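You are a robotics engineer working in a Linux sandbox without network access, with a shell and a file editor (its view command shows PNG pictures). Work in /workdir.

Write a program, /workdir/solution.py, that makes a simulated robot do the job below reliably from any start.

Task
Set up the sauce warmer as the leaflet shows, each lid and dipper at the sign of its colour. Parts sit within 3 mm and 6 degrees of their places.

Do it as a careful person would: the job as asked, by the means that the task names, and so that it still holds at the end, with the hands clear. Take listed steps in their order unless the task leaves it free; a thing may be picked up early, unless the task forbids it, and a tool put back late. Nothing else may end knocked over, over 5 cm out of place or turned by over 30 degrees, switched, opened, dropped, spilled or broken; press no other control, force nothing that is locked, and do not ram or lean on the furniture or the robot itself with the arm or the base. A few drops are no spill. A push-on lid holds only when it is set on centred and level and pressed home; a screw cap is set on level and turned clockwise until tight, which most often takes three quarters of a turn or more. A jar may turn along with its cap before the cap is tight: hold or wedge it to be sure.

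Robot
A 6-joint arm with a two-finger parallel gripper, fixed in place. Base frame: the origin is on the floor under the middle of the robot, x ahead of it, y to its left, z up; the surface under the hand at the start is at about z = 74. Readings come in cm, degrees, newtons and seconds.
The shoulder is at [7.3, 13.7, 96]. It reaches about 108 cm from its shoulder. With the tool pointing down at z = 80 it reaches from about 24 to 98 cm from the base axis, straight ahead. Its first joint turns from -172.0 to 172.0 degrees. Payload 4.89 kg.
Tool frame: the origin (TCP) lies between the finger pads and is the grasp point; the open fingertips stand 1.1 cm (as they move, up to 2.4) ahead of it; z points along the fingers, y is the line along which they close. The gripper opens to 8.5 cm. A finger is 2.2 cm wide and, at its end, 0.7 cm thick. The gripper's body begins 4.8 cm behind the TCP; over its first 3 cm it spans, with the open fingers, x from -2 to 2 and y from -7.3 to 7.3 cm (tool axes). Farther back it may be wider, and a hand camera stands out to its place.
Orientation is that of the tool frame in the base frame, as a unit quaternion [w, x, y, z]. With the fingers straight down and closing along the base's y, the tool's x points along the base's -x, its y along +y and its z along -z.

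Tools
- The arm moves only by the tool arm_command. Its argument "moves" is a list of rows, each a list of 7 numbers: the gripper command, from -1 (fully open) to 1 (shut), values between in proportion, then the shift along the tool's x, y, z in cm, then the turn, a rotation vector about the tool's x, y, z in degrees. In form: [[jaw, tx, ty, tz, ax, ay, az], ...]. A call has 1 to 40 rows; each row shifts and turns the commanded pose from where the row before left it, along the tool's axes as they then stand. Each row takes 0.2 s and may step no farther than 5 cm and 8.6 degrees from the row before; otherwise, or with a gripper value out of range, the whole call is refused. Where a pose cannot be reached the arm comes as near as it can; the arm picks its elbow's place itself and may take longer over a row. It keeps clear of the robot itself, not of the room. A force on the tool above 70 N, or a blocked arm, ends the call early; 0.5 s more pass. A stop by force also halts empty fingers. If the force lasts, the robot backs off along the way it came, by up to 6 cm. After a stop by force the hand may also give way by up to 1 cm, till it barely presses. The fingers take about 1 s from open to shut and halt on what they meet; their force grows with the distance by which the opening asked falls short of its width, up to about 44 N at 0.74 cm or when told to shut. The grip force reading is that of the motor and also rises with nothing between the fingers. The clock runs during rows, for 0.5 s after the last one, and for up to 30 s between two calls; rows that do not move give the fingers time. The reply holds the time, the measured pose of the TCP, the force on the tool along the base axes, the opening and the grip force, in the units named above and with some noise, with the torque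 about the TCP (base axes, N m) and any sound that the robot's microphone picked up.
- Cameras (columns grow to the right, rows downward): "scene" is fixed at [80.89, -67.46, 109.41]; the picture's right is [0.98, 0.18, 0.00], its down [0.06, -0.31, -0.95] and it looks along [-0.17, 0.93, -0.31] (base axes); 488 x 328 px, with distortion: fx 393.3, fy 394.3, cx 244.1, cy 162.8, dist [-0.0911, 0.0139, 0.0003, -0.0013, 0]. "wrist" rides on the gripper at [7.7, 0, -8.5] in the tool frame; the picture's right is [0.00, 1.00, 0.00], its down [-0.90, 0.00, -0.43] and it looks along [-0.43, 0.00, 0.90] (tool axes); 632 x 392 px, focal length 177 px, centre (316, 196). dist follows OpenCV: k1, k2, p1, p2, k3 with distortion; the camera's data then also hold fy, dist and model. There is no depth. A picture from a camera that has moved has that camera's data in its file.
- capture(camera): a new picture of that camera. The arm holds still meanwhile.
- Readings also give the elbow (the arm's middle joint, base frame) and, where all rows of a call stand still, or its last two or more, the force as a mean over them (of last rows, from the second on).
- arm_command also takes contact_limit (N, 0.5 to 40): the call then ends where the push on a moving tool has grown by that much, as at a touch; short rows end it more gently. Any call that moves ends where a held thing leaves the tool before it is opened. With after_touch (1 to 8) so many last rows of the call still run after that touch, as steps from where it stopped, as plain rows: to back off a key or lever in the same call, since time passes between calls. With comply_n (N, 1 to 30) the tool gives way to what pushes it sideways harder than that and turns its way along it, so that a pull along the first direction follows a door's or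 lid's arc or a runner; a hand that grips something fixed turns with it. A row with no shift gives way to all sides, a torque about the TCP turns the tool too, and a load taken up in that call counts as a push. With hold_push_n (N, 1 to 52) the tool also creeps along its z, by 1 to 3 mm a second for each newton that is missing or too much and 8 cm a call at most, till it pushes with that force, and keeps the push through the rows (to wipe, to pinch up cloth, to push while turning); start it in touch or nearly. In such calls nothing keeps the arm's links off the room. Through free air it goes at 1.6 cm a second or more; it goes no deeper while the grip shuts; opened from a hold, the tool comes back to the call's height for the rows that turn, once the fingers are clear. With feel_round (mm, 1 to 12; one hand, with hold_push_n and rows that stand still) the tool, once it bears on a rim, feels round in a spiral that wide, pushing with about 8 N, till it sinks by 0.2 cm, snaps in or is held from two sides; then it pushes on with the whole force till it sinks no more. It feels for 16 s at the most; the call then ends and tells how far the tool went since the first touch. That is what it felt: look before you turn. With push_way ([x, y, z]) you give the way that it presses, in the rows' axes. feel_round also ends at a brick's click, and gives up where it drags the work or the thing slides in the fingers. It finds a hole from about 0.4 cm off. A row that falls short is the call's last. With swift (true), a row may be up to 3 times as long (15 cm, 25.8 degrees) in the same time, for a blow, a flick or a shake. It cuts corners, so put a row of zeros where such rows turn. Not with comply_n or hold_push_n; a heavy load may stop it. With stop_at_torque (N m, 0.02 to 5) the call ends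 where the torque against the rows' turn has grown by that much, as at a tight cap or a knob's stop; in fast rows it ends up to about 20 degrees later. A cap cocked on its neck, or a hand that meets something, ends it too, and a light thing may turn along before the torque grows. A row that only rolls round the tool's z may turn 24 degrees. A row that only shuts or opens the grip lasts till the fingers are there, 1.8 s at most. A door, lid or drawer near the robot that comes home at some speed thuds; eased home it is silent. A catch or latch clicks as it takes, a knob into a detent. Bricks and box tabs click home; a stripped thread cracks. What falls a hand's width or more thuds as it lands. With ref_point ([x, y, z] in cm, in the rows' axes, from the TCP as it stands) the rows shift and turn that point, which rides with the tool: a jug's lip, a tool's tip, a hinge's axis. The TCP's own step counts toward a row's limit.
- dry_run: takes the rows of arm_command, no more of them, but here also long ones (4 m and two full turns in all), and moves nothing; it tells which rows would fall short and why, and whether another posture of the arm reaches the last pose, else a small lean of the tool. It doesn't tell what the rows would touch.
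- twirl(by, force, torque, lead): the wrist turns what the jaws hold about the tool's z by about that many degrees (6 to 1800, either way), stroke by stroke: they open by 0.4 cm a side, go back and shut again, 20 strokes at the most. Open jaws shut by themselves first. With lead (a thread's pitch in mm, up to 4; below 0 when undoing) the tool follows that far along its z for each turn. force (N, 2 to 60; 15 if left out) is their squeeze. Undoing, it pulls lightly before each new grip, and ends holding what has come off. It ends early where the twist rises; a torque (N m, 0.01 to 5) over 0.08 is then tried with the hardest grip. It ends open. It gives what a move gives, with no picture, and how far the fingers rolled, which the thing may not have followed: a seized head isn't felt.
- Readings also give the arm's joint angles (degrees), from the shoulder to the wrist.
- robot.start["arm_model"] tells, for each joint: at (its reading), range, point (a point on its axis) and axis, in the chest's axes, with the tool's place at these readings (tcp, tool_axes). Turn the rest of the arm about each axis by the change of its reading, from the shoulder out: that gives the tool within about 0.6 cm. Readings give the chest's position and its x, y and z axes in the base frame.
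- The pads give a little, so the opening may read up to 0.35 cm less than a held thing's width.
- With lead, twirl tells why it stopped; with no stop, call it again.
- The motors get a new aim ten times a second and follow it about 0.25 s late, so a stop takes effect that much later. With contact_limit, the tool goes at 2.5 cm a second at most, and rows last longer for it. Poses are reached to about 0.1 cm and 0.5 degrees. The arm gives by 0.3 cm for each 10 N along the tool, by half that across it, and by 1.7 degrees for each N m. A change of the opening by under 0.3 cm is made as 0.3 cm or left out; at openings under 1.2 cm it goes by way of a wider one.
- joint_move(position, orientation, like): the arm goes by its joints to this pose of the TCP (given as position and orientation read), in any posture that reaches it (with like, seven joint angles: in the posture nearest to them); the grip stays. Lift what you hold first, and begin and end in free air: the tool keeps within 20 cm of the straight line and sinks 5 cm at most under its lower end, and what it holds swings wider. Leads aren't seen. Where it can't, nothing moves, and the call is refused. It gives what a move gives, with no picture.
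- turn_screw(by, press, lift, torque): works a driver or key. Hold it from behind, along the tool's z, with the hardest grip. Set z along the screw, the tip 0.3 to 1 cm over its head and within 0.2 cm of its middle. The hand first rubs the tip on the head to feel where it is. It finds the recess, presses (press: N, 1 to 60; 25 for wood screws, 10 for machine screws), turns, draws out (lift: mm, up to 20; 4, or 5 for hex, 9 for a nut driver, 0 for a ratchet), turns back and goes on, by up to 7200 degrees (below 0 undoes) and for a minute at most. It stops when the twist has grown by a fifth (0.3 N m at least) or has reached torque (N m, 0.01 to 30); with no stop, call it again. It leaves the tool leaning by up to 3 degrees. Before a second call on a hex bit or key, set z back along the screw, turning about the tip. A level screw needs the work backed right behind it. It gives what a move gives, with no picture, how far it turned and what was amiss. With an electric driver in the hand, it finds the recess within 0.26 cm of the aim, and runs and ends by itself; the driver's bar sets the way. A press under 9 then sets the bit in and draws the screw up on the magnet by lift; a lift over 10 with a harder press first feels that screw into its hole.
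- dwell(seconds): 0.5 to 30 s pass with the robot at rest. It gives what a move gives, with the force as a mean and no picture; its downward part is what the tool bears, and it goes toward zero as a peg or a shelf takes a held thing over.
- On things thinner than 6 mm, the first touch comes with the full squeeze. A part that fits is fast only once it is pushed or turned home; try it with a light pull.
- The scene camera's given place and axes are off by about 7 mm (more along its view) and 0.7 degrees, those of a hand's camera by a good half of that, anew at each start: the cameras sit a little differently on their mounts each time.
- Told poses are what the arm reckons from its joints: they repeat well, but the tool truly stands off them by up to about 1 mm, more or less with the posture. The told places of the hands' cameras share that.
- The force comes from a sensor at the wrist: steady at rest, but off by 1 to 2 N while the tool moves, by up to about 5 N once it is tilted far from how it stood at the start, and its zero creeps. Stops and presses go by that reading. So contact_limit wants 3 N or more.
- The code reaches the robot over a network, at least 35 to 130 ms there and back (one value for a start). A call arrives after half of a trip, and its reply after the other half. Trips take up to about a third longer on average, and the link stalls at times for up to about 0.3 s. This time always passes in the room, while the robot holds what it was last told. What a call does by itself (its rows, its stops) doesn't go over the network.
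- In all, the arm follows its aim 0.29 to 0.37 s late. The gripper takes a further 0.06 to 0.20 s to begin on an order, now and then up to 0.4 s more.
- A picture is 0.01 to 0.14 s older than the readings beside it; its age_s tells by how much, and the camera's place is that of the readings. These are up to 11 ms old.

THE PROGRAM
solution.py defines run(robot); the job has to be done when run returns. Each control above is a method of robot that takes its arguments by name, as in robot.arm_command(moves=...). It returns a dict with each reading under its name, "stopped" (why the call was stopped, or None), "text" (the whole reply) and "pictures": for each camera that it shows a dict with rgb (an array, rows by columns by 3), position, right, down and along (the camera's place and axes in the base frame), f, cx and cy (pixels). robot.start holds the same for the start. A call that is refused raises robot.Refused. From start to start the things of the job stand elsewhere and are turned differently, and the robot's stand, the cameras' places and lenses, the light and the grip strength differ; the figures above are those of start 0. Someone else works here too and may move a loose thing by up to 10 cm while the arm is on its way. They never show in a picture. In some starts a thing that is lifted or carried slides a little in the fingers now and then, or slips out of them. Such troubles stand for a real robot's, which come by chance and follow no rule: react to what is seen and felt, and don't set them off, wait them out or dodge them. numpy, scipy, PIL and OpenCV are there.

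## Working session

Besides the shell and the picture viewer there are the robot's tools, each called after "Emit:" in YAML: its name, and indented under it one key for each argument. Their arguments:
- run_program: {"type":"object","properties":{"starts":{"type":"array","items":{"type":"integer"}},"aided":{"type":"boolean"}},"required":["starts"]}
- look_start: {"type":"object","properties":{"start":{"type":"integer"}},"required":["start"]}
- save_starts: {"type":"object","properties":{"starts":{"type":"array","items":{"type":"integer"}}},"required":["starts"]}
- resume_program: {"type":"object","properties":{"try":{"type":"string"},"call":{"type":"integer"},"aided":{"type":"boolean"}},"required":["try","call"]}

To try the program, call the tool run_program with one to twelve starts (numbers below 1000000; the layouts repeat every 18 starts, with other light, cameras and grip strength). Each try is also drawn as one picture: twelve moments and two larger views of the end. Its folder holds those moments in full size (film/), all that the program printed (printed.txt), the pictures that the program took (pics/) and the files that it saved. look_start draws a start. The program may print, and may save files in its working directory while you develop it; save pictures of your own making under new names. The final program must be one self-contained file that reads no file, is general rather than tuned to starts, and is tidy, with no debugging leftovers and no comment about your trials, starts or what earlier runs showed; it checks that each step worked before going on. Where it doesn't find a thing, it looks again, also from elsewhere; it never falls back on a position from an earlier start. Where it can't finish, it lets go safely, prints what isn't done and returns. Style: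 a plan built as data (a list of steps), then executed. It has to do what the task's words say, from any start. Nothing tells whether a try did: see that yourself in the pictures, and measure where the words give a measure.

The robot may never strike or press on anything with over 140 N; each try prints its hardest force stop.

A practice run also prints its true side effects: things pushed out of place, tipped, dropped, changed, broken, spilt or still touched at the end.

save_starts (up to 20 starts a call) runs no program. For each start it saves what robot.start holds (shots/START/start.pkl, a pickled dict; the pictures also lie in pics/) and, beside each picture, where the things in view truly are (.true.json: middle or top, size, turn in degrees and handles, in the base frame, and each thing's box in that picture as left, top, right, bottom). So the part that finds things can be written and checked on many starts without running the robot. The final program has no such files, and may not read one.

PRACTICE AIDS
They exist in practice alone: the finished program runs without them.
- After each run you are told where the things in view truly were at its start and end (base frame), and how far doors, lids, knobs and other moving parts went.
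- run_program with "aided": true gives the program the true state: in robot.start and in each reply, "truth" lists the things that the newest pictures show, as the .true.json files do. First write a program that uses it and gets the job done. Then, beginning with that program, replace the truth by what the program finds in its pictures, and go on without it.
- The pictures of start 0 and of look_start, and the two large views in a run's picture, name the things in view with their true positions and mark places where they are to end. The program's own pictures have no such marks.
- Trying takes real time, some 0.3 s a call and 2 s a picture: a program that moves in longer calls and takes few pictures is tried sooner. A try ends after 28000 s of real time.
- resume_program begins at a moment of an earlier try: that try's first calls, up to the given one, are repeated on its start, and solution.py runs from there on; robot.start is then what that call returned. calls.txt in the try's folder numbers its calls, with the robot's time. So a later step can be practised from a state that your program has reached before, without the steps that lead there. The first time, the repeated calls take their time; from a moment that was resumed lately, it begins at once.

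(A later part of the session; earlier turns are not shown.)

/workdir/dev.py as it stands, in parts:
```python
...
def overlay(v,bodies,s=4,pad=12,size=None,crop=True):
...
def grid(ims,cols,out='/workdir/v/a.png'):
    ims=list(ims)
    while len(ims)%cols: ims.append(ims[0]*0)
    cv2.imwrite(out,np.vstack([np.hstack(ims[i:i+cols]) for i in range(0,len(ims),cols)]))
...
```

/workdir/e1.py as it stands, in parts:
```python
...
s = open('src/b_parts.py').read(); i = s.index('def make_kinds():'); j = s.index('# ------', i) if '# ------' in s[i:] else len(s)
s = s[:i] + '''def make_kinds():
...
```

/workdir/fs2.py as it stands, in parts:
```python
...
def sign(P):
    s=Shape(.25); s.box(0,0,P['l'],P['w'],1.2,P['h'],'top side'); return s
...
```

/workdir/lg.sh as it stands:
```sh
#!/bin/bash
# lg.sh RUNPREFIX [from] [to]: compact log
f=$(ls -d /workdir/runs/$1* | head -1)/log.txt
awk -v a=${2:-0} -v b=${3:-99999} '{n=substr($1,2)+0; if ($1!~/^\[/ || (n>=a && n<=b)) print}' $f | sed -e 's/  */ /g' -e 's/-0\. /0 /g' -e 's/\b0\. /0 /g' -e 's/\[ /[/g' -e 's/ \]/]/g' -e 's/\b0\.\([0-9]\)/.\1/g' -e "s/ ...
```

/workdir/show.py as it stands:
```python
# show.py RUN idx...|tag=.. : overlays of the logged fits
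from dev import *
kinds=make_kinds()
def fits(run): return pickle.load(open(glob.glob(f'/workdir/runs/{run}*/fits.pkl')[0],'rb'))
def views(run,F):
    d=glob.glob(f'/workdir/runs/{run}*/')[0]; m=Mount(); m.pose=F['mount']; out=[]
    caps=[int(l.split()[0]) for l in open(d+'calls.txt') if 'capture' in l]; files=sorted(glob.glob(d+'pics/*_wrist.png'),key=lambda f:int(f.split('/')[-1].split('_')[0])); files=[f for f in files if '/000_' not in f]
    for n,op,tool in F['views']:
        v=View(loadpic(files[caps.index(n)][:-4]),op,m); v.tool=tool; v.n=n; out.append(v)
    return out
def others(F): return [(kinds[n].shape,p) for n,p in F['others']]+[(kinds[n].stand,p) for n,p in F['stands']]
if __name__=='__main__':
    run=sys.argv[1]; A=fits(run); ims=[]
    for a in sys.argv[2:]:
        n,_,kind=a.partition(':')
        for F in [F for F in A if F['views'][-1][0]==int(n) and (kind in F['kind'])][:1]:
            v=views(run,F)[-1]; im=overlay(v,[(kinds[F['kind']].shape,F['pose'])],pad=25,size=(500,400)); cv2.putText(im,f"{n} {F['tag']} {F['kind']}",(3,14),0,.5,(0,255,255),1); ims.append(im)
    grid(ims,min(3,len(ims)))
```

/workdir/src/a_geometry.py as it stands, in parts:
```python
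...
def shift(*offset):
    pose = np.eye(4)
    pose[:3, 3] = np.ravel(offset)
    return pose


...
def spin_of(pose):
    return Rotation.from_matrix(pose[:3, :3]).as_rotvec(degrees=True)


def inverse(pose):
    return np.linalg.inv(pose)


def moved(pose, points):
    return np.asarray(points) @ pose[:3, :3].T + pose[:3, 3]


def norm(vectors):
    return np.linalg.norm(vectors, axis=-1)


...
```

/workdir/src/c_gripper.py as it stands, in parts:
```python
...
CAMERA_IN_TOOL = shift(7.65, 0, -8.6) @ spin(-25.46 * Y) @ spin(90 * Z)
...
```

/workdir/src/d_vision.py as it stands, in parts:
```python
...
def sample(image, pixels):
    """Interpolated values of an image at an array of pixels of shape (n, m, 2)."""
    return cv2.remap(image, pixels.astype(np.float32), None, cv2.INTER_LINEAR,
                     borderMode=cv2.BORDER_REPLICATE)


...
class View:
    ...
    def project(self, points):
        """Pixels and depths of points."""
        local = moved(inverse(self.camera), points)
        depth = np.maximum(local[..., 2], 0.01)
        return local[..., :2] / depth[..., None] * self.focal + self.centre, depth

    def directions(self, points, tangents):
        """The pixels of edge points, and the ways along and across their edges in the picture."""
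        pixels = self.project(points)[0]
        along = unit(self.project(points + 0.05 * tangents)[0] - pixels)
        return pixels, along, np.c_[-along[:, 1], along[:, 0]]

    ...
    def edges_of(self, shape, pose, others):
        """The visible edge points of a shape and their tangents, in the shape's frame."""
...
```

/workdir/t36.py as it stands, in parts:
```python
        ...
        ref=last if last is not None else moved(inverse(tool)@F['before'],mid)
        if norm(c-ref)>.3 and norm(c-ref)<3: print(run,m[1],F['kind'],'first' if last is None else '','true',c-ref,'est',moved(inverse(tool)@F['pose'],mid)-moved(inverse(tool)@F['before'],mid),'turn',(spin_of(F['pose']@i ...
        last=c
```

Emit:
run_program:
  starts: [34,32,24,21]
  aided: true

```text
start 34: the program ran to its end; ended at 889 s after 418 calls; force stops 0; side effects: none; picture: runs/035_start34/film.png
truly, at the start (base frame, cm): warmer base middle [38.5, 45.5, 77.0], turned 0.0 degrees; warming candle middle [42.2, 31.1, 76.1], turned 174.0 degrees; sauce pot middle [-5.3, 22.2, 77.6], turned -47.0 degrees; yellow knob lid middle [83.1, 38.7, 76.5], turned -134.0 degrees; yellow dipper middle [69.0, 55.0, 82.0], turned 76.0 degrees; yellow dhal sign middle [67.5, 26.5, 77.2], turned 0.0 degrees; warming candle middle [23.2, 28.4, 76.1], turned -18.0 degrees; sauce pot middle [-0.3, 39.0, 77.6], turned 0.0 degrees; green knob lid middle [79.5, 52.4, 76.6], turned 69.0 degrees; green dipper middle [67.5, 38.1, 82.0], turned 0.0 degrees; green chutney sign middle [67.5, 32.0, 77.2], turned 0.0 degrees; warming candle middle [41.7, 20.5, 75.7], turned -137.0 degrees; sauce pot middle [1.1, 50.9, 77.6], turned -86.0 degrees; red knob lid middle [82.1, 22.1,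 76.6], turned 159.0 degrees; red dipper middle [63.6, 45.9, 82.0], turned -140.0 degrees; red sambal sign middle [58.5, 26.5, 77.2], turned 0.0 degrees
truly, at the end (base frame, cm): warmer base middle [38.5, 45.5, 77.0], turned 0.0 degrees; warming candle middle [29.6, 44.5, 77.9], turned -171.0 degrees; sauce pot middle [47.6, 44.3, 83.0], turned -104.0 degrees; yellow knob lid middle [83.1, 38.7, 76.5], turned -134.0 degrees; yellow dipper middle [69.0, 55.0, 82.0], turned 76.0 degrees; yellow dhal sign middle [67.5, 26.5, 77.2], turned 0.0 degrees; warming candle middle [38.5, 44.5, 77.9], turned -18.0 degrees; sauce pot middle [29.5, 44.4, 83.0], turned -22.0 degrees; green knob lid middle [79.5, 52.4, 76.6], turned 69.0 degrees; green dipper middle [67.5, 38.1, 82.0], turned 0.0 degrees; green chutney sign middle [67.5, 32.0, 77.2], turned 0.0 degrees; warming candle middle [47.5, 44.5, 77.9], turned -105.0 degrees; sauce pot middle [38.5, 44.5, 83.0], turned -129.0 degrees; red knob lid middle [82.1, 22.1, 76.6], turned 159.0 degrees; red dipper middle [63.6, 45.9, 82.0], turned -140.0 degrees; red sambal sign middle [58.5, 26.5, 77.2], turned 0.0 degrees
right pot: no grasp is clear
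right pot: no grasp is clear
right pot: no grasp is clear
right pot: no grasp is clear
right pot: no grasp is clear
right pot: no grasp is clear
right pot: no grasp is clear
right pot: no grasp is clear
not done: right pot, yellow lid, green lid, red lid, yellow dipper, green dipper, red dipper, yellow sign, green sign, red sign

start 32: the program ran to its end; ended at 1216 s after 589 calls; force stops 0; side effects: none; picture: runs/035_start32/film.png
truly, at the start (base frame, cm): warmer base middle [70.5, 23.0, 77.0], turned 139.0 degrees; warming candle middle [56.2, 16.2, 76.1], turned -132.0 degrees; sauce pot middle [32.3, 34.9, 77.6], turned -46.0 degrees; yellow knob lid middle [94.4, -13.2, 76.6], turned -46.0 degrees; yellow dipper middle [99.3, 4.8, 82.0], turned -149.0 degrees; yellow dhal sign middle [78.5, -14.8, 77.2], turned -46.0 degrees; warming candle middle [55.2, 1.3, 75.7], turned 67.0 degrees; sauce pot middle [39.0, 42.9, 77.6], turned 147.0 degrees; green knob lid middle [108.5, -4.9, 76.6], turned -105.0 degrees; green dipper middle [87.0, -6.7, 82.0], turned -46.0 degrees; green chutney sign middle [82.5, -11.0, 77.2], turned -46.0 degrees; warming candle middle [69.7, -0.1, 76.1], turned 114.0 degrees; sauce pot middle [48.6, 52.3, 77.6], turned -38.0 degrees; red knob lid middle [86.0, -21.1, 76.6], turned -46.0 degrees; red dipper middle [92.2, -1.7, 82.0], turned -46.0 degrees; red sambal sign middle [72.3, -8.3, 77.2], turned -46.0 degrees
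truly, at the end (base frame, cm): warmer base middle [70.5, 23.0, 77.0], turned 139.0 degrees; sauce pot middle [64.3, 29.6, 83.0], turned -71.0 degrees; yellow knob lid middle [78.0, 17.8, 86.6], turned -26.0 degrees; yellow dipper middle [73.0, 12.2, 83.8], turned 141.0 degrees; yellow dhal sign middle [82.4, 23.0, 79.0], turned 140.0 degrees; sauce pot middle [71.2, 23.6, 83.0], turned 124.0 degrees; green knob lid middle [71.2, 23.6, 86.6], turned -97.0 degrees; green dipper middle [66.3, 18.0, 83.8], turned 139.0 degrees; green chutney sign middle [75.6, 28.9, 79.0], turned -41.0 degrees; sauce pot middle [77.9, 17.8, 83.0], turned -102.0 degrees; red knob lid middle [64.3, 29.5, 86.6], turned -11.0 degrees; red dipper middle [59.5, 23.9, 83.8], turned 140.0 degrees; end panel middle [81.8, 14.6, 81.4], turned -41.0 degrees; end panel middle [60.6, 32.9, 81.4], turned -41.0 degrees; pot rack middle [71.2, 23.7, 85.0], turned -41.0 degrees; beige work board middle [67.5, 14.8, 75.3], turned -46.0 degrees
middle pot: the fingers met something
yellow dipper: it slipped out of the fingers
the warmer is set up

start 24: the program ran to its end; ended at 926 s after 462 calls; force stops 0; side effects: none; picture: runs/035_start24/film.png
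truly, at the start (base frame, cm): warmer base middle [58.2, 12.1, 77.0], turned -45.0 degrees; warming candle middle [36.5, 3.9, 76.1], turned 75.0 degrees; sauce pot middle [13.8, 25.8, 77.6], turned 147.0 degrees; yellow knob lid middle [81.0, -19.9, 76.6], turned -45.0 degrees; yellow dipper middle [87.3, -3.3, 82.0], turned 131.0 degrees; yellow dhal sign middle [65.3, -21.9, 77.2], turned -45.0 degrees; warming candle middle [46.9, -4.7, 76.1], turned 26.0 degrees; sauce pot middle [22.7, 40.7, 77.3], turned -90.0 degrees; green knob lid middle [91.4, -11.5, 76.6], turned 32.0 degrees; green dipper middle [73.5, -13.6, 82.0], turned -45.0 degrees; green chutney sign middle [69.2, -18.0, 77.2], turned -45.0 degrees; warming candle middle [48.6, 3.7, 76.1], turned 151.0 degrees; sauce pot middle [34.5, 48.4, 77.6], turned -29.0 degrees; red knob lid middle [74.6, -36.1, 76.2], turned 165.0 degrees; red dipper middle [78.6, -8.5, 82.0], turned -45.0 degrees; red sambal sign middle [58.9, -15.5, 77.2], turned -45.0 degrees
truly, at the end (base frame, cm): warmer base middle [58.2, 12.1, 77.0], turned -45.0 degrees; warming candle middle [57.5, 11.4, 77.9], turned 89.0 degrees; sauce pot middle [63.8, 5.0, 83.0], turned 79.0 degrees; yellow knob lid middle [51.1, 17.6, 86.6], turned -15.0 degrees; yellow dipper middle [56.4, 23.0, 83.8], turned -45.0 degrees; yellow dhal sign middle [46.3, 12.9, 79.0], turned -45.0 degrees; warming candle middle [51.1, 17.6, 77.9], turned 56.0 degrees; sauce pot middle [57.5, 11.3, 83.0], turned -154.0 degrees; green knob lid middle [57.4, 11.3, 86.6], turned 45.0 degrees; green dipper middle [62.8, 16.8, 83.8], turned -45.0 degrees; green chutney sign middle [52.6, 6.6, 79.0], turned -45.0 degrees; sauce pot middle [51.1, 17.6, 83.0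], turned -49.0 degrees; red knob lid middle [63.8, 5.0, 86.6], turned -165.0 degrees; red dipper middle [69.2, 10.3, 83.8], turned -45.0 degrees; red sambal sign middle [59.0, 0.2, 79.0], turned -45.0 degrees; end panel middle [67.4, 1.5, 81.4], turned -45.0 degrees
red dipper: the arm was stopped on its way: stopped in row 4: the held thing left the tool; the commanded pose is now the measured one
the warmer is set up

start 21: the program ran to its end; ended at 1730 s after 748 calls; force stops 0; side effects: none; picture: runs/035_start21/film.png
truly, at the start (base frame, cm): warmer base middle [62.9, 29.7, 77.0], turned -45.0 degrees; warming candle middle [47.5, 24.5, 76.1], turned 165.0 degrees; sauce pot middle [22.8, 44.4, 77.6], turned -45.0 degrees; yellow knob lid middle [87.5, -4.7, 76.6], turned -100.0 degrees; yellow dipper middle [92.9, 29.3, 75.9], turned -47.0 degrees; yellow dhal sign middle [70.0, -4.2, 77.2], turned -45.0 degrees; warming candle middle [42.4, 17.4, 76.1], turned -125.0 degrees; sauce pot middle [29.0, 53.9, 77.6], turned 128.0 degrees; green knob lid middle [101.2, 4.1, 76.3], turned 77.0 degrees; green dipper middle [74.4, 5.4, 82.0], turned -39.0 degrees; green chutney sign middle [73.9, -0.4, 77.2], turned -45.0 degrees; warming candle middle [61.6, 10.0, 76.1], turned 19.0 degrees; sauce pot middle [44.1, 63.1, 77.6], turned -43.0 degrees; red knob lid middle [77.6, -10.5, 76.6], turned -45.0 degrees; red dipper middle [81.1, 7.7, 82.0], turned -45.0 degrees; red sambal sign middle [63.6, 2.1, 77.2], turned -45.0 degrees
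truly, at the end (base frame, cm): warmer base middle [62.9, 29.7, 77.0], turned -45.0 degrees; warming candle middle [68.6, 22.6, 77.9], turned 164.0 degrees; sauce pot middle [55.9, 35.3, 83.0], turned -64.0 degrees; yellow knob lid middle [55.9, 35.3, 86.6], turned -41.0 degrees; yellow dipper middle [61.1, 40.7, 83.8], turned -45.0 degrees; yellow dhal sign middle [51.0, 30.6, 79.0], turned -45.0 degrees; warming candle middle [55.9, 35.3, 77.9], turned -110.0 degrees; sauce pot middle [68.7, 22.6, 83.0], turned 89.0 degrees; green knob lid middle [62.1, 29.0, 86.6], turned 93.0 degrees; green dipper middle [67.5, 34.4, 83.8], turned -45.0 degrees; green chutney sign middle [57.4, 24.2, 79.0], turned -45.0 degrees; warming candle middle [62.2, 29.0, 77.9], turned 34.0 degrees; sauce pot middle [62.2, 29.0, 83.0], turned -72.0 degrees; red knob lid middle [68.7, 22.6, 86.6], turned -15.0 degrees; red dipper middle [74.0, 28.0, 83.8], turned -45.0 degrees; red sambal sign middle [63.8, 17.8, 79.0], turned -45.0 degrees
green lid: it slipped out of the fingers
green dipper: it does not go into its seat
green sign: the arm was stopped on its way: stopped in row 7: the held thing left the tool; the commanded pose is now the measured one
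green sign: not where it was: red sign
green sign: there is no clear route
the warmer is set up
```

```bash
cd /workdir
./lg.sh 035_start34 150 | grep -v " hold \| home True" | cut -c1-150 | head -40
```

```text
[152] refit base True e0.70 c1.0 s0.5 [.05 -.09 .01] [.1 .1 0]
[158] SITS panel True [-.03 0 0] [0 -.2 1.3] 
[158] top plate: pick at [-25.4 0 1.9] tilt 0 cost 3.0 w1.45 lean 43/43 clr .7/3.0 hid .3
[167] SLID w1.37 e0.85 c1.0 s0.2 [-.07 -.01 .26] [.1 .2 -.4] 
[170] refit panel True e0.00 c1.0 s0.0 [0 0 0.] [0 0 -0.]
[172] refit panel True e0.00 c1.0 s0.0 [0 0 0.] [0 0 0.]
[180] refit plate True e0.76 c1.0 s0.3 [-.09 .1 -.11] [-.1 -.3 -.4]
[180] SITS plate True [-.08 .1 -.11] [-.1 -.3 -.4] 
[180] left pot: pick at [-38.7 0 2.7] tilt 0 cost .1 w8.3 lean 0/1 clr 1.8/2.0 hid .0
[200] refit pot True e0.62 c1.0 s0.5 [-.12 .12 -.02] [.3 -1.2 -.1]
[200] SITS pot True [-.24 .13 -.02] [.3 -1.2 -.1] | true [0 -.07 -.16] tilt 0 inbase [-9. -1.1 8.]
[200] middle pot: pick at [-37.3 11.9 2.7] tilt 0 cost .0 w8.3 lean 0/1 clr 3.0/1.3 hid .0
[217] SITS pot True [-.29 .09 -.03] [0 -1.3 0] | true [.01 .01 -.27] tilt 0 inbase [0 -1. 8.]
[217] right pot: pick at [-43.7 -16.8 2.7] tilt 0 cost 2.3 w8.3 lean 36/36 clr 2.2/1.6 hid .0
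[221] refit pot True e0.65 c1.0 s0.5 [.14 .06 .01] [.6 .2 0]
[230] SLID w8.21 e0.82 c1.0 s0.5 [.54 .02 -.72] [.5 -.5 .4] | true [-.05 -.05 -.13] tilt 2
[242] examine pot True e0.72 c1.0 s1.5 [-.08 .06 -.01] [0 .2 0] | true [.03 -.04 -.15] tilt 0
[242] right pot: pick at [8.9 -10. 2.6] tilt 0 cost .1 w8.3 lean 0/3 clr 2.1/2.5 hid .0
[253] refit base True e0.73 c1.0 s0.1 [-.04 .08 .01] [.5 .6 0]
[269] examine pot True e0.72 c1.0 s1.5 [.02 -.02 -.11] [-.9 -.3 0] | true [.06 -.02 -.13] tilt 0 inbase [9.1 -1.22 8.]
[269] SITS pot False [-.01 .37 -.18] [-.9 0 .1] | true [.06 -.02 -.13] tilt 0 inbase [9.1 -1.22 8.]
[269] TROUBLE no grasp is clear [11. 5.6 22.9]
[290] examine pot True e0.71 c1.0 s1.5 [.04 .03 -.03] [0 0 -0.] | true [.06 -.02 -.15] tilt 0
[290] found again pot [9.1 5.3 8.] -> [9.1 5.3 8.] tilt 0
[290] TROUBLE no grasp is clear [11. 5.6 22.8]
[311] examine pot True e0.71 c1.0 s1.5 [.02 .01 -.05] [0 0 -0.] | true [.06 -.02 -.12] tilt 0
[311] found again pot [9.1 5.3 8.] -> [9.1 5.3 8.] tilt 0
[311] TROUBLE no grasp is clear [11. 5.7 22.9]
[332] examine pot True e0.72 c1.0 s1.5 [.02 .02 -.01] [-.1 0 0] | true [.05 0 -.17] tilt 0
[332] found again pot [9.1 5.3 8.] -> [9.1 5.3 8.] tilt 0
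[332] TROUBLE no grasp is clear [11. 5.7 22.9]
[353] examine pot True e0.70 c1.0 s1.5 [.03 -.01 -.07] [0 0 -0.] | true [.06 -.02 -.11] tilt 0
[353] found again pot [9.1 5.3 8.] -> [9.1 5.3 8.] tilt 0
[353] TROUBLE no grasp is clear [11. 5.6 23.]
[374] examine pot True e0.71 c1.0 s1.5 [.02 .01 -.05] [0 0 -0.] | true [.04 -.02 -.12] tilt 0
[374] found again pot [9.1 5.3 8.] -> [9.1 5.3 8.] tilt 0
[374] TROUBLE no grasp is clear [11. 5.6 22.9]
[395] examine pot True e0.72 c1.0 s1.5 [.03 .02 -.04] [0 0 -0.] | true [.05 0 -.14] tilt 0
[395] found again pot [9.1 5.3 8.] -> [9.1 5.3 8.] tilt 0
[395] TROUBLE no grasp is clear [11. 5.6 22.9]
```

```bash
cd /workdir; for s in 32 24 21; do echo == $s; ./lg.sh 035_start$s | grep  "TROUBLE\|SLID\|found again\|examine\|home False\|CMD\|DRY\|no slide\|END\|LEFT\|SITS.*False" | cut -c1-150; done
```

```text
== 32
[82] home False [-.02 -.03 .47] stopped
[153] SLID w1.37 e0.80 c1.0 s0.2 [-.02 -.01 .4] [.1 -.3 .1] 
[186] TROUBLE the fingers met something [-40. 2. 11.6]
[207] examine pot True e0.76 c1.0 s1.5 [0 -.02 .04] [0 0 -0.] | true [-.06 -.01 -.05] tilt 0
[207] found again pot [-40. -1. 2.7] -> [-33.6 4. 2.7] tilt 0
[313] CMD {} stopped in row 11: the held thing left the tool| []
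[313] TROUBLE it slipped out of the fingers [30.4 15.4 17.]
[336] examine yellow dipper True e0.57 c1.0 s1.3 [.12 -.02 .25] [0 0 3.8] | true [-.15 0 .15] tilt 0
[336] found again yellow dipper [29.1 15.9 10.9] -> [29.3 16.2 6.8] tilt 0
[372] no slide after all
[372] SLID w1.19 e0.43 c1.0 s0.2 [.41 -.01 -1.44] [0 0 0.] | true [-.2 -.01 .11] tilt 2
[377] home False [.02 -.01 .97] stopped
[382] home False [-.03 .01 .92] stopped
[383] CMD {'hold_push_n': 8, 'feel_round': 3} stopped in row 3: it sank and bears again, or is held from two sides| ['the tool went since the first to
[397] SLID w1.19 e0.49 c1.0 s0.3 [.47 -.19 -.14] [.9 .9 -.1] | true [.26 -.04 -.64] tilt 1
[407] home False [-.04 -.08 1.8] stopped
[413] no slide after all
[413] SLID w1.19 e0.39 c1.0 s0.4 [.04 -.05 -1.32] [0 .1 -.1] | true [-.35 -.02 -.69] tilt 1
[415] home False [-.05 -.1 .66] stopped
[416] CMD {'hold_push_n': 8, 'feel_round': 3} None | ['the tool went since the first touch: [-.19, .08, -.16]']
[417] home False [.02 -.07 .49] no stop
[422] home False [.06 .04 .74] stopped
[423] CMD {'hold_push_n': 8, 'feel_round': 3} None | ['the tool went since the first touch: [-.11, -.17, -.15]']
[424] home False [-.09 .23 .56] no stop
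[431] home False [-.05 .02 .57] stopped
[432] CMD {'hold_push_n': 8, 'feel_round': 3} None | ['the tool went since the first touch: [.09, .22, -.14]']
[449] SLID w1.19 e0.60 c1.0 s0.4 [.37 .03 -1.49] [-.8 1.6 -.1] | true [-.06 -.03 .13] tilt 1
[470] SLID w5.18 e0.79 c1.0 s0.4 [.03 -.04 -1.56] [.2 2.4 .1] | true [-.03 .1 -.21] tilt 3
[476] home False [.01 .08 1.06] stopped
[483] home False [.02 -.06 1.15] stopped
[484] CMD {'hold_push_n': 8, 'feel_round': 3} stopped in row 3: it sank and bears again, or is held from two sides| ['the tool went since the first to
[487] no slide after all
[487] SLID w5.18 e0.61 c1.0 s0.4 [-.32 -.03 -1.43] [0 0 0.] | true [-.01 .1 -.21] tilt 0
[487] home False [.06 -.08 1.61] no stop
[494] home False [.03 -.11 1.17] stopped
[495] CMD {'hold_push_n': 8, 'feel_round': 3} None | ['the tool went since the first touch: [.09, .14, -.16]']
[514] SLID w5.18 e0.50 c1.0 s0.5 [.22 .01 -1.41] [-.5 9.9 -.2] | true [-.07 -.08 .09] tilt 1
[517] home False [.06 .03 .91] stopped
[521] SLID w5.18 e0.69 c1.0 s0.4 [-1.2 -.03 -1.12] [.4 -6.8 -.1] | true [-.01 -.53 .18] tilt 9
[525] no slide after all
[525] SLID w5.18 e0.76 c1.0 s0.4 [-.37 -.03 -1.44] [.2 0 0] | true [-.04 -.46 .24] tilt 2
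[530] home False [-.02 .02 .87] stopped
[531] CMD {'hold_push_n': 8, 'feel_round': 3} stopped in row 3: it sank and bears again, or is held from two sides| ['the tool went since the first to
[548] no slide after all
[548] SLID w5.18 e0.64 c1.0 s0.4 [-.3 .08 -1.45] [0 0 -0.] | true [-.06 -.17 -.07] tilt 1
[552] SLID w5.18 e0.68 c1.0 s0.4 [-.12 0 -1.43] [-.4 2.7 -.1] | true [-.05 -.18 -.01] tilt 1
[554] home False [-.02 -.02 1.01] stopped
[560] no slide after all
[560] SLID w5.18 e0.58 c1.0 s0.4 [-.35 -.03 -1.46] [0 0 0.] | true [.02 -.2 .1] tilt 2
[563] home False [-.03 -.07 .95] stopped
[564] CMD {'hold_push_n': 8, 'feel_round': 3} stopped in row 3: it sank and bears again, or is held from two sides| ['the tool went since the first to
[589] END 1855s real, cpu 317s, clock 1215.7
== 24
[101] no slide after all
[101] SLID w4.39 e0.65 c1.0 s0.6 [.05 -.03 -1.45] [0 0 0.] | true [.11 .08 -.25] tilt 1
[153] SLID w1.40 e0.88 c1.0 s0.2 [0 .08 .39] [-.2 0 -.1] 
[317] CMD {} stopped in row 4: the held thing left the tool| []
[317] TROUBLE the arm was stopped on its way: stopped in row 4: the held thing left the tool
[340] examine red dipper True e0.75 c1.0 s1.3 [-.04 -.02 .03] [0 0 -1.] | true [.14 .08 .12] tilt 0
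[340] found again red dipper [25.2 7.6 15.9] -> [29.2 6.3 6.8] tilt 0
[412] home False [.03 .09 .95] stopped
[462] END 1130s real, cpu 148s, clock 925.9
== 21
[135] no slide after all
[135] SLID w0.48 e0.10 c1.0 s0.4 [.03 .04 -1.49] [0 0 -0.] 
[151] SLID w1.40 e0.84 c1.0 s0.2 [-.06 -.03 .3] [-.4 .1 -.1] 
[242] CMD {} stopped in row 11: the held thing left the tool| []
[242] TROUBLE it slipped out of the fingers [45.2 15.2 7.1]
[265] examine green lid True e0.75 c1.0 s1.7 [-.02 0 .01] [-.7 .5 0] | true [-.08 .04 -.25] tilt 11
[265] found again green lid [45.1 15.6 5.] -> [46.6 15.5 1.1] tilt 10
[341] examine yellow dipper True e0.60 c1.0 s1.7 [-.11 .09 -.16] [-2.6 .9 -.3] | true [.03 .08 -.17] tilt 88
[354] SLID w3.60 e0.60 c1.0 s0.3 [.86 .22 -.86] [-1.6 -1.8 .2] | true [-.08 .11 .31] tilt 1
[366] examine yellow dipper True e0.61 c1.0 s1.4 [.02 .16 .08] [.1 .1 -1.1] | true [-.03 0 .15] tilt 0
[404] home False [-.02 -.03 .7] stopped
[408] SLID w1.60 e0.57 c1.0 s0.3 [.18 -.01 -.63] [-.2 1.7 .6] | true [-.02 -.09 -.03] tilt 1
[418] SLID w1.60 e0.60 c1.0 s0.3 [-.53 .05 -1.04] [-.1 -2.1 -.7] | true [.03 -.46 .32] tilt 1
[418] home False [-.06 .57 .89] no stop
[427] home False [-.03 -.09 .65] stopped
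[428] CMD {'hold_push_n': 8, 'feel_round': 3} None | ['the tool went since the first touch: [.04, -.07, -.18]']
[431] SLID w1.60 e0.64 c1.0 s0.3 [.93 -.13 -1.23] [.3 3.8 .2] | true [-.03 -.44 .35] tilt 5
[431] home False [.17 -.95 1.69] no stop
[437] home False [0 -.04 .62] stopped
[438] CMD {'hold_push_n': 8, 'feel_round': 3} None | ['the tool went since the first touch: [-.03, .08, -.16]']
[441] SLID w1.60 e0.57 c1.0 s0.3 [.66 -.13 -.77] [.9 6.1 1.7] | true [-.01 -.87 .87] tilt 5
[441] home False [.29 -.62 1.17] no stop
[442] TROUBLE it does not go into its seat [-.1 14.2 18.8]
[447] SLID w1.60 e0.73 c1.0 s0.4 [.08 .02 -1.76] [0 1.7 .2] | true [-.24 -.65 .63] tilt 2
[459] examine green dipper True e0.58 c1.0 s1.4 [.17 -.17 .73] [0 0 9.8] | true [-.29 .04 -.23] tilt 0
[509] SLID w5.19 e0.79 c1.0 s0.5 [-.77 -.03 -.96] [.5 -.5 -.2] | true [-.06 -.37 .01] tilt 0
[516] no slide after all
[516] SLID w5.19 e0.68 c1.0 s0.5 [-.32 -.01 -1.51] [0 0 0.] | true [.04 -.43 .05] tilt 0
[518] home False [0 .05 1.03] stopped
[524] no slide after all
[524] SLID w5.19 e0.63 c1.0 s0.5 [-.33 -.02 -1.51] [0 0 0.] | true [.05 -.45 .03] tilt 0
[526] home False [0 .08 1.05] stopped
[527] CMD {'hold_push_n': 8, 'feel_round': 3} stopped in row 3: it sank and bears again, or is held from two sides| ['the tool went since the first to
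[528] home False [-.09 .4 -.16] stopped
[533] home False [.01 .06 .97] stopped
[534] CMD {'hold_push_n': 8, 'feel_round': 3} stopped in row 3: it sank and bears again, or is held from two sides| ['the tool went since the first to
[548] CMD {} stopped in row 7: the held thing left the tool| []
[548] TROUBLE the arm was stopped on its way: stopped in row 7: the held thing left the tool
[571] examine green sign True e0.74 c1.0 s1.6 [.02 -.1 -.11] [-.2 .8 -.7] | true [.02 -.06 -.13] tilt 67
[571] found again green sign [13.3 -3.9 7.8] -> [23.1 -2.9 1.] tilt 71
[603] SLID w5.19 e0.79 c1.0 s0.3 [-1.59 -.04 -.56] [.1 -1.7 -.2] | true [-.12 -.15 -.32] tilt 5
[606] CMD {} None | ["out of reach, approached as far as the arm can: row 10 (row 10: the arm would meet the robot's body; short by .7 cm and .0 degre
[615] examine green sign True e0.70 c0.7 s1.9 [.04 -.03 -.06] [179.7 1.4 0] | true [-.1 .02 -.26] tilt 0
[620] LEFT red sign e0.09 c1.0 s0.5
[620] TROUBLE not where it was: red sign [6.9 -16.5 7.6]
[642] examine red sign True e0.76 c1.0 s1.2 [-.02 -.05 .04] [0 0 -.4] | true [-.12 -.05 -.18] tilt 0
[642] found again red sign [20. -12.5 2.3] -> [20.1 -12.5 2.2] tilt 0
[644] DRY would fall short: row 16 (row 16: the arm would meet the robot's body; short by .8 cm and .0 degre
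[645] DRY would fall short: row 16 (row 16: the arm would meet the robot's body; short by .8 cm and .0 degre
[646] DRY would fall short: row 16 (row 16: the arm would meet the robot's body; short by .8 cm and .0 degre
[647] DRY would fall short: row 18 (row 18: the arm would meet the robot's body; short by .7 cm and .0 degre
[648] DRY would fall short: row 18 (row 18: the arm would meet the robot's body; short by .8 cm and .0 degre
[649] DRY would fall short: row 18 (row 18: the arm would meet the robot's body; short by .7 cm and .0 degre
[650] DRY would fall short: row 18 (row 18: the arm would meet the robot's body; short by .7 cm and .0 degre
[651] DRY would fall short: row 20 (row 20: the arm would meet the robot's body; short by .8 cm and .0 degre
[651] TROUBLE there is no clear route [21.2 -12.2 14.1]
[665] SLID w5.19 e0.80 c1.0 s0.4 [-.97 .01 -1.38] [.1 .2 .2] | true [.1 -.06 -.3] tilt 91
[677] examine green sign True e0.79 c1.0 s2.0 [-.09 .58 .08] [-.6 -179.3 -5.7] | true [-.07 -.1 -.25] tilt 90
[691] SLID w5.19 e0.80 c1.0 s0.4 [-1.36 -.04 -1.03] [0 -.3 .2] | true [-.13 -.26 -.22] tilt 2
[694] home False [.02 .05 1.15] stopped
[699] home False [.02 .01 1.14] stopped
[700] CMD {'hold_push_n': 8, 'feel_round': 3} stopped in row 3: it sank and bears again, or is held from two sides| ['the tool went since the first to
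[719] SLID w5.19 e0.77 c1.0 s0.4 [-.09 .06 -1.47] [-.1 2.3 -.1] | true [-.01 -.06 -.21] tilt 2
[748] END 3095s real, cpu 1298s, clock 1730.2
```

```bash
cd /workdir; sed -i "s/'est',moved(inverse(tool)@F\['pose'\],mid)-moved(inverse(tool)@F\['before'\],mid),/'err',moved(inverse(tool)@F['pose'],mid)-c,/; s/if norm(c-ref)>.3 and norm(c-ref)<3/ref=ref if last is not None or norm(ref-c)<1.2 else moved(inverse(tool)@shift(0,0,1.5)@F['before'],mid)\n        if norm(c-ref)>.3 and norm(c-ref)<3/" t36.py; python3 t36.py 035; cat > t37.py <<'EOF'
from show import *
run=sys.argv[1]; A=fits(run); T=np.array(list(map(float,sys.argv[2:4])))
for F in A:
    if F['kind']=='base':
        tool=F['views'][-1][2]; eye=moved(tool,CAMERA_IN_TOOL[:3,3])
        print(F['views'][-1][0],F['step'],(F['pose'][:3,3]-[*T,75]).round(2),spin_of(F['pose']).round(1),'eye',(eye-F['pose'][:3,3]).round(0))
EOF
python3 t37.py 035_start34 38.5 45.5
```

```text
035_start21 354 yellow dipper  true [ 0.31  0.02 -0.03] err [-0.27  0.12  0.42] turn [-2. -2.  0.] g [-0.6 -0.   0.8] tilt 1
035_start21 374 yellow dipper first true [ 0.04  0.02 -0.33] err [-0.11 -0.08  0.3 ] turn [ 0.  1. -0.] g [-0.  0.  1.] tilt 0
035_start21 408 green dipper  true [-0.15 -0.02  0.55] err [-0.09 -0.02  0.15] turn [-0.  2.  1.] g [ 0. -0.  1.] tilt 1
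035_start21 431 green dipper  true [ 0.38  0.03 -0.17] err [-0.44 -0.04  0.53] turn [0. 4. 0.] g [-0.  0.  1.] tilt 5
035_start21 441 green dipper  true [ 0.36 -0.06 -0.13] err [-0.81 -0.04  1.1 ] turn [1. 6. 2.] g [0.1 0.  1. ] tilt 5
035_start21 665 green sign  true [-0.33 -0.06 -0.08] err [ 0.04  0.   -0.16] turn [0. 0. 0.] g [0.5 0.  0.9] tilt 91
035_start21 686 green sign first true [ 0.34  0.07 -0.02] err [-0.22 -0.09  0.13] turn [-0. -2.  0.] g [-0.7 -0.   0.7] tilt 90
035_start24 367 red dipper first true [ 0.02 -0.13 -0.34] err [-0.08  0.14  0.33] turn [-0. -1. -0.] g [-0.  0.  1.] tilt 0
035_start32 364 yellow dipper first true [ 0.2   0.05 -0.31] err [-0.28 -0.05  0.3 ] turn [-0. -1.  0.] g [-0.3 -0.   1. ] tilt 1
035_start32 397 green dipper first true [ 0.09 -0.09  0.32] err [ 0.27  0.01 -0.46] turn [ 1.  1. -0.] g [-0.  0.  1.] tilt 1
035_start32 444 red dipper first true [ 0.12  0.06 -0.33] err [-0.21 -0.03  0.32] turn [ 0. -1.  0.] g [ 0. -0.  1.] tilt 0
035_start34 230 pot  true [-0.26 -0.    0.48] err [-0.09 -0.02  0.  ] turn [ 1. -1.  0.] g [-0.6  0.   0.8] tilt 2
62 left candle [-0.04  0.03  0.24] [-0.  -0.1 -0. ] eye [-2.  1. 17.]
64 left candle [-0.02  0.05  0.24] [ 0.1 -0.2  0. ] eye [-2.  1. 15.]
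68 left candle [-0.01  0.05  0.23] [-0.1 -0.   0. ] eye [-2.  1. 20.]
79 middle candle [-0.03  0.07  0.23] [ 0. -0. -0.] eye [ 8. -1. 17.]
81 middle candle [-0.03  0.09  0.23] [ 0.2 -0.  -0. ] eye [ 8. -1. 15.]
87 middle candle [-0.04  0.06  0.23] [-0.   0.2 -0. ] eye [ 7. -1. 20.]
98 right candle [-0.05  0.09  0.22] [-0.1  0.  -0.1] eye [16. -3. 17.]
102 right candle [-0.04  0.09  0.22] [-0.   0.  -0.1] eye [16. -3. 17.]
108 right candle [-0.05  0.05  0.22] [-0.1  0.  -0.1] eye [16. -2. 20.]
119 left panel [-0.04  0.09  0.21] [-0.2 -0.1 -0.1] eye [-14.  -9.  23.]
121 left panel [-0.03  0.11  0.22] [-0.1 -0.1 -0.1] eye [-14.  -9.  22.]
124 left panel [-0.03  0.11  0.22] [-0. -0. -0.] eye [-14.  -9.  22.]
126 left panel [-0.06  0.1   0.22] [-0.1 -0.1 -0. ] eye [-14.  -9.  22.]
133 left panel [-0.06  0.09  0.22] [-0.2 -0.1 -0. ] eye [-14.  -9.  22.]
135 left panel [-0.07  0.1   0.22] [-0.1 -0.1 -0. ] eye [-14.  -9.  22.]
141 left panel [-0.04  0.09  0.21] [-0.4 -0.2 -0.2] eye [-14.  -9.  25.]
152 right panel [ 0.01 -0.    0.22] [-0.3 -0.1 -0.2] eye [14. -9. 24.]
154 right panel [-0.01  0.02  0.24] [-0.3 -0.1 -0.1] eye [14. -9. 22.]
158 right panel [0.   0.03 0.24] [-0.4 -0.1  0.1] eye [14. -9. 25.]
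170 top plate [0.06 0.03 0.24] [-0.5 -0.3 -0. ] eye [ 2. -9. 20.]
172 top plate [0.05 0.04 0.23] [-0.5 -0.3  0. ] eye [ 2. -9. 19.]
180 top plate [0.02 0.06 0.23] [-0.5 -0.3  0.1] eye [ 6. -9. 21.]
191 left pot [-0.01  0.05  0.24] [-0.9 -0.4 -0.1] eye [-4. -6. 27.]
193 left pot [-0.03  0.03  0.25] [-1.  -0.6 -0.2] eye [-4. -6. 25.]
200 left pot [0.01 0.06 0.26] [-1.2 -0.6 -0. ] eye [-4. -6. 27.]
211 middle pot [ 0.05 -0.01  0.27] [-1.7 -0.8 -0. ] eye [ 4. -7. 27.]
213 middle pot [ 0.04 -0.03  0.27] [-2.  -1.  -0.1] eye [ 3. -7. 25.]
217 middle pot [ 0.09 -0.01  0.27] [-2.2 -1.2 -0.2] eye [ 3. -7. 27.]
253 right pot [0.02 0.08 0.28] [-1.7 -0.6 -0.1] eye [16. -1. 27.]
255 right pot [-0.02  0.07  0.28] [-1.4 -0.1  0. ] eye [16. -1. 25.]
260 right pot [0.02 0.04 0.3 ] [-0.9  0.   0.1] eye [16. -1. 27.]
```

```bash
cd /workdir; ./lg.sh 035_start21 498 526 | grep "hold\|SLID" | cut -c1-130; cat > t38.py <<'EOF'
# t38.py RUN call...: hold fits, drawn with the pose before (left) and after (right)
from show import *
run=sys.argv[1]; A=[F for F in fits(run) if F['tag']=='hold']; ims=[]
for k,F in enumerate(A):
    if F['views'][-1][0] in map(int,sys.argv[2:]):
        v=views(run,F)[-1]; prev=inverse(A[k-1]['views'][-1][2])@A[k-1]['pose']
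        for p in (v.tool@prev,F['pose']): ims.append(overlay(v,[(kinds[F['kind']].shape,p)],pad=20,size=(370,330)))
grid(ims,4)
EOF
python3 t38.py 035_start21 509 516; cp v/a.png /tmp/a.png; python3 t38.py 035_start32 514 521; python3 -c "
import cv2,numpy as np; cv2.imwrite('/workdir/v/a.png',np.vstack([cv2.imread('/tmp/a.png'),cv2.imread('/workdir/v/a.png')]))"
```

```text
[509] SLID w5.19 e0.79 c1.0 s0.5 [-.77 -.03 -.96] [.5 -.5 -.2] | true [-.06 -.37 .01] tilt 0
[512] hold w5.19 e0.64 c1.0 s0.5 [0 0 0.] [0 0 -0.] | true [-.01 -.51 0] tilt 1
[516] SLID w5.19 e0.68 c1.0 s0.5 [-.32 -.01 -1.51] [0 0 0.] | true [.04 -.43 .05] tilt 0
[520] hold w5.19 e0.73 c1.0 s0.5 [0 0 0.] [0 0 0.] | true [-.07 -.41 -.02] tilt 0
[524] SLID w5.19 e0.63 c1.0 s0.5 [-.33 -.02 -1.51] [0 0 0.] | true [.05 -.45 .03] tilt 0
```

View /workdir/v/a.png

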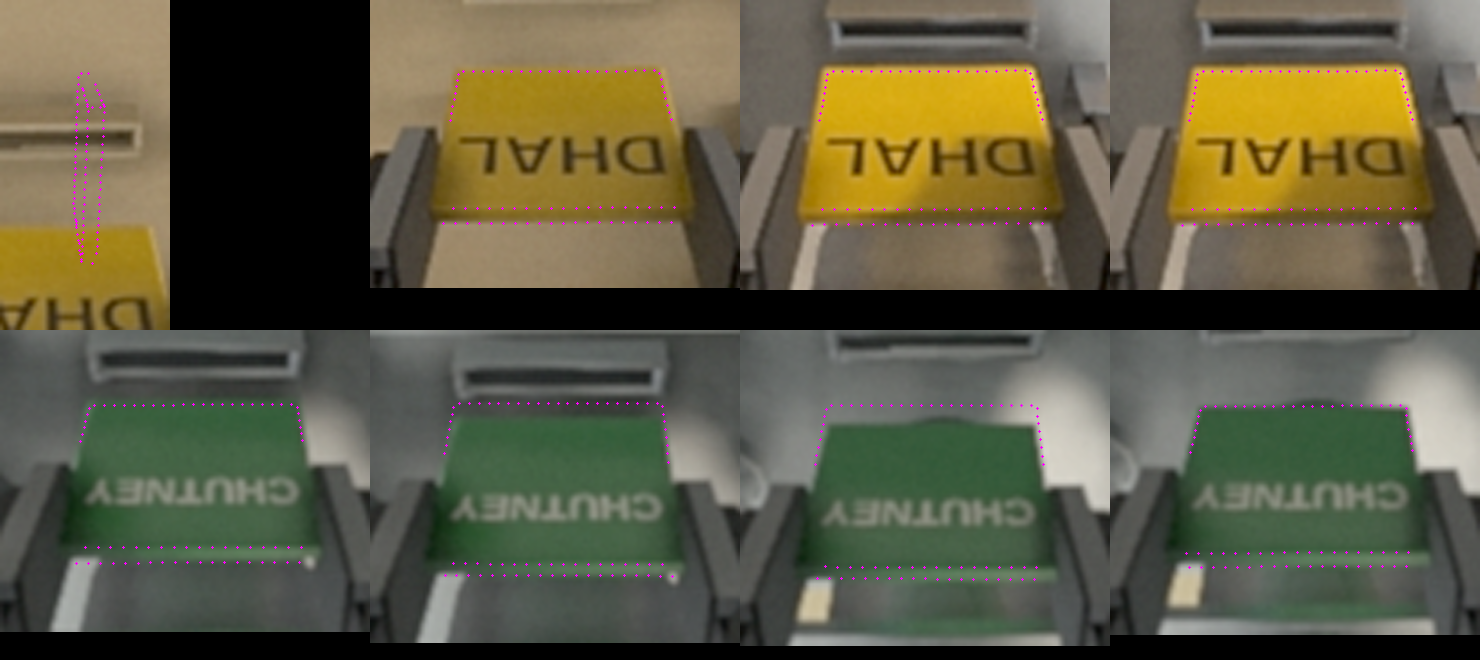

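```bash
cd /workdir; cat > t39.py <<'EOF'
from show import *
def width(v,shape,pose,g):
    """mean outward offset (px) of the side edges and of the foot edge"""
    pts,tan=v.edges_of(shape,pose,[]); P=moved(pose,pts); px,al,ac=v.directions(P,tan@pose[:3,:3].T); c=v.project(moved(pose,shape.middle))[0]
    ac=ac*np.sign(((px-c)*ac).sum(1))[:,None]
    sm=cv2.GaussianBlur(v.rgb.astype(np.float32),(0,0),.55); im=v.tones if g==0 else cv2.GaussianBlur((v.rgb.astype(np.float32)/255)**g,(0,0),.55)
    st=np.arange(-30,31)/10; out=[]
    for sel in (pts[:,0]>2.55,pts[:,0]<-2.55,pts[:,2]<.01):
        pr=sample(im,px[sel][:,None]+st[:,None]*ac[sel][:,None]).mean(0) if sel.any() else np.zeros((61,3)); s=ndimage.gaussian_filter1d(norm(pr[10:]-pr[:-10]),3); out.append(st[5:-5][s.argmax()])
    return out[0]+out[1],out[2]
if __name__=='__main__':
  R={g:[] for g in (0,.7,1,1.5,2.2)}
  for run in '033_start19 033_start28 035_start32 035_start24 035_start21'.split():
    A=[F for F in fits(run) if F['tag']=='hold' and 'sign' in F['kind']]
    for name,grp in itertools.groupby(A,key=lambda F:F['kind']):
        grp=list(grp)[:3]; V=[views(run,F)[-1] for F in grp]; held=inverse(V[-1].tool)@shift(0,0,0)@grp[-1]['pose']; held=inverse(V[0].tool)@grp[0]['pose']
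        row=''
        for g in R:
            w=np.array([width(v,kinds[name].shape,v.tool@held,g) for v in V]); R[g].append(np.r_[w.std(0),w[:,0].mean()]); row+=f' | {w[:,0].round(1)}'
        print(run[4:],name[:3],row)
  for g in R: print(g,np.mean(R[g],0),np.std(R[g],0)[2].round(2))
EOF
python3 t39.py
```

```text
start19 yel  | [-0.6  1.9  2. ] | [-0.1  1.8  1.8] | [0.1 1.7 1.7] | [0.3 1.6 1.6] | [0.4 1.1 1.4]
start19 gre  | [-0.4  1.1  1.5] | [-0.2  0.9  1.3] | [-0.1  0.9  1.2] | [0.1 0.7 1.1] | [0.4 0.5 0.7]
start19 red  | [-0.4  0.3  1.5] | [0.1 1.8 1.6] | [0.4 1.8 1.6] | [0.6 1.6 1.4] | [0.8 1.4 1.1]
start28 yel  | [1.1 3.1 2.9] | [1.3 3.  2.8] | [1.3 2.8 2.6] | [2.6 2.8 2.5] | [1.8 2.7 2.4]
start28 gre  | [-0.2  0.6  0.7] | [0.  0.3 0.6] | [0.  0.3 0.6] | [0.1 0.2 0.5] | [0.2 0.1 0.3]
start28 red  | [-0.4  0.   0. ] | [0.  1.6 1.6] | [0.1 1.5 1.6] | [0.2 1.5 1.4] | [0.3 1.1 1.2]
start32 yel  | [-1.7  1.1 -0.6] | [-1.2  1.3  1.5] | [-0.9  1.4  1.5] | [-0.7  1.7  1.4] | [1.6 1.7 1.4]
start32 gre  | [-0.3 -0.5 -0.4] | [ 0.1 -0.2 -0.1] | [ 0.3 -0.1  0. ] | [0.5 0.  0.1] | [0.8 0.2 0.3]
start32 red  | [-0.5  1.3 -0.3] | [-0.1  1.5  1.5] | [0.2 1.5 1.5] | [0.5 1.7 1.7] | [0.8 1.7 1.7]
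start24 yel  | [-0.5  0.7  0.5] | [-0.3  0.5  0.3] | [-0.3  0.4  0.3] | [-0.4  0.3  0.2] | [-0.3  0.2  0. ]
start24 gre  | [-0.1  0.8  0.9] | [0.1 0.7 0.7] | [0.1 0.7 0.7] | [0.1 0.6 0.6] | [0.2 0.6 0.5]
start24 red  | [-0.1 -0.5  1.3] | [0.2 0.8 1.1] | [0.2 0.6 0.9] | [0.3 0.4 0.6] | [0.3 0.1 0.4]
start21 yel  | [1.  3.7 3.5] | [1.3 3.3 3.1] | [1.4 3.1 2.9] | [1.6 2.8 2.7] | [2.3 2.5 2.4]
start21 gre  | [0.1 5.  5. ] | [0.4 5.  5. ] | [0.4 5.  5. ] | [0.6 5.  5. ] | [0.8 5.  5. ]
start21 red  | [-0.6 -0.6 -0.5] | [-0.3  1.4  1.5] | [-0.1  1.4  1.5] | [0.2 1.2 1.3] | [0.2 0.8 0.9]
0 [0.78 0.7  0.72] 1.15
0.7 [0.74 0.56 1.1 ] 0.94
1 [0.66 0.48 1.1 ] 0.91
1.5 [0.53 0.39 1.13] 0.96
2.2 [0.36 0.35 1.11] 0.97
```

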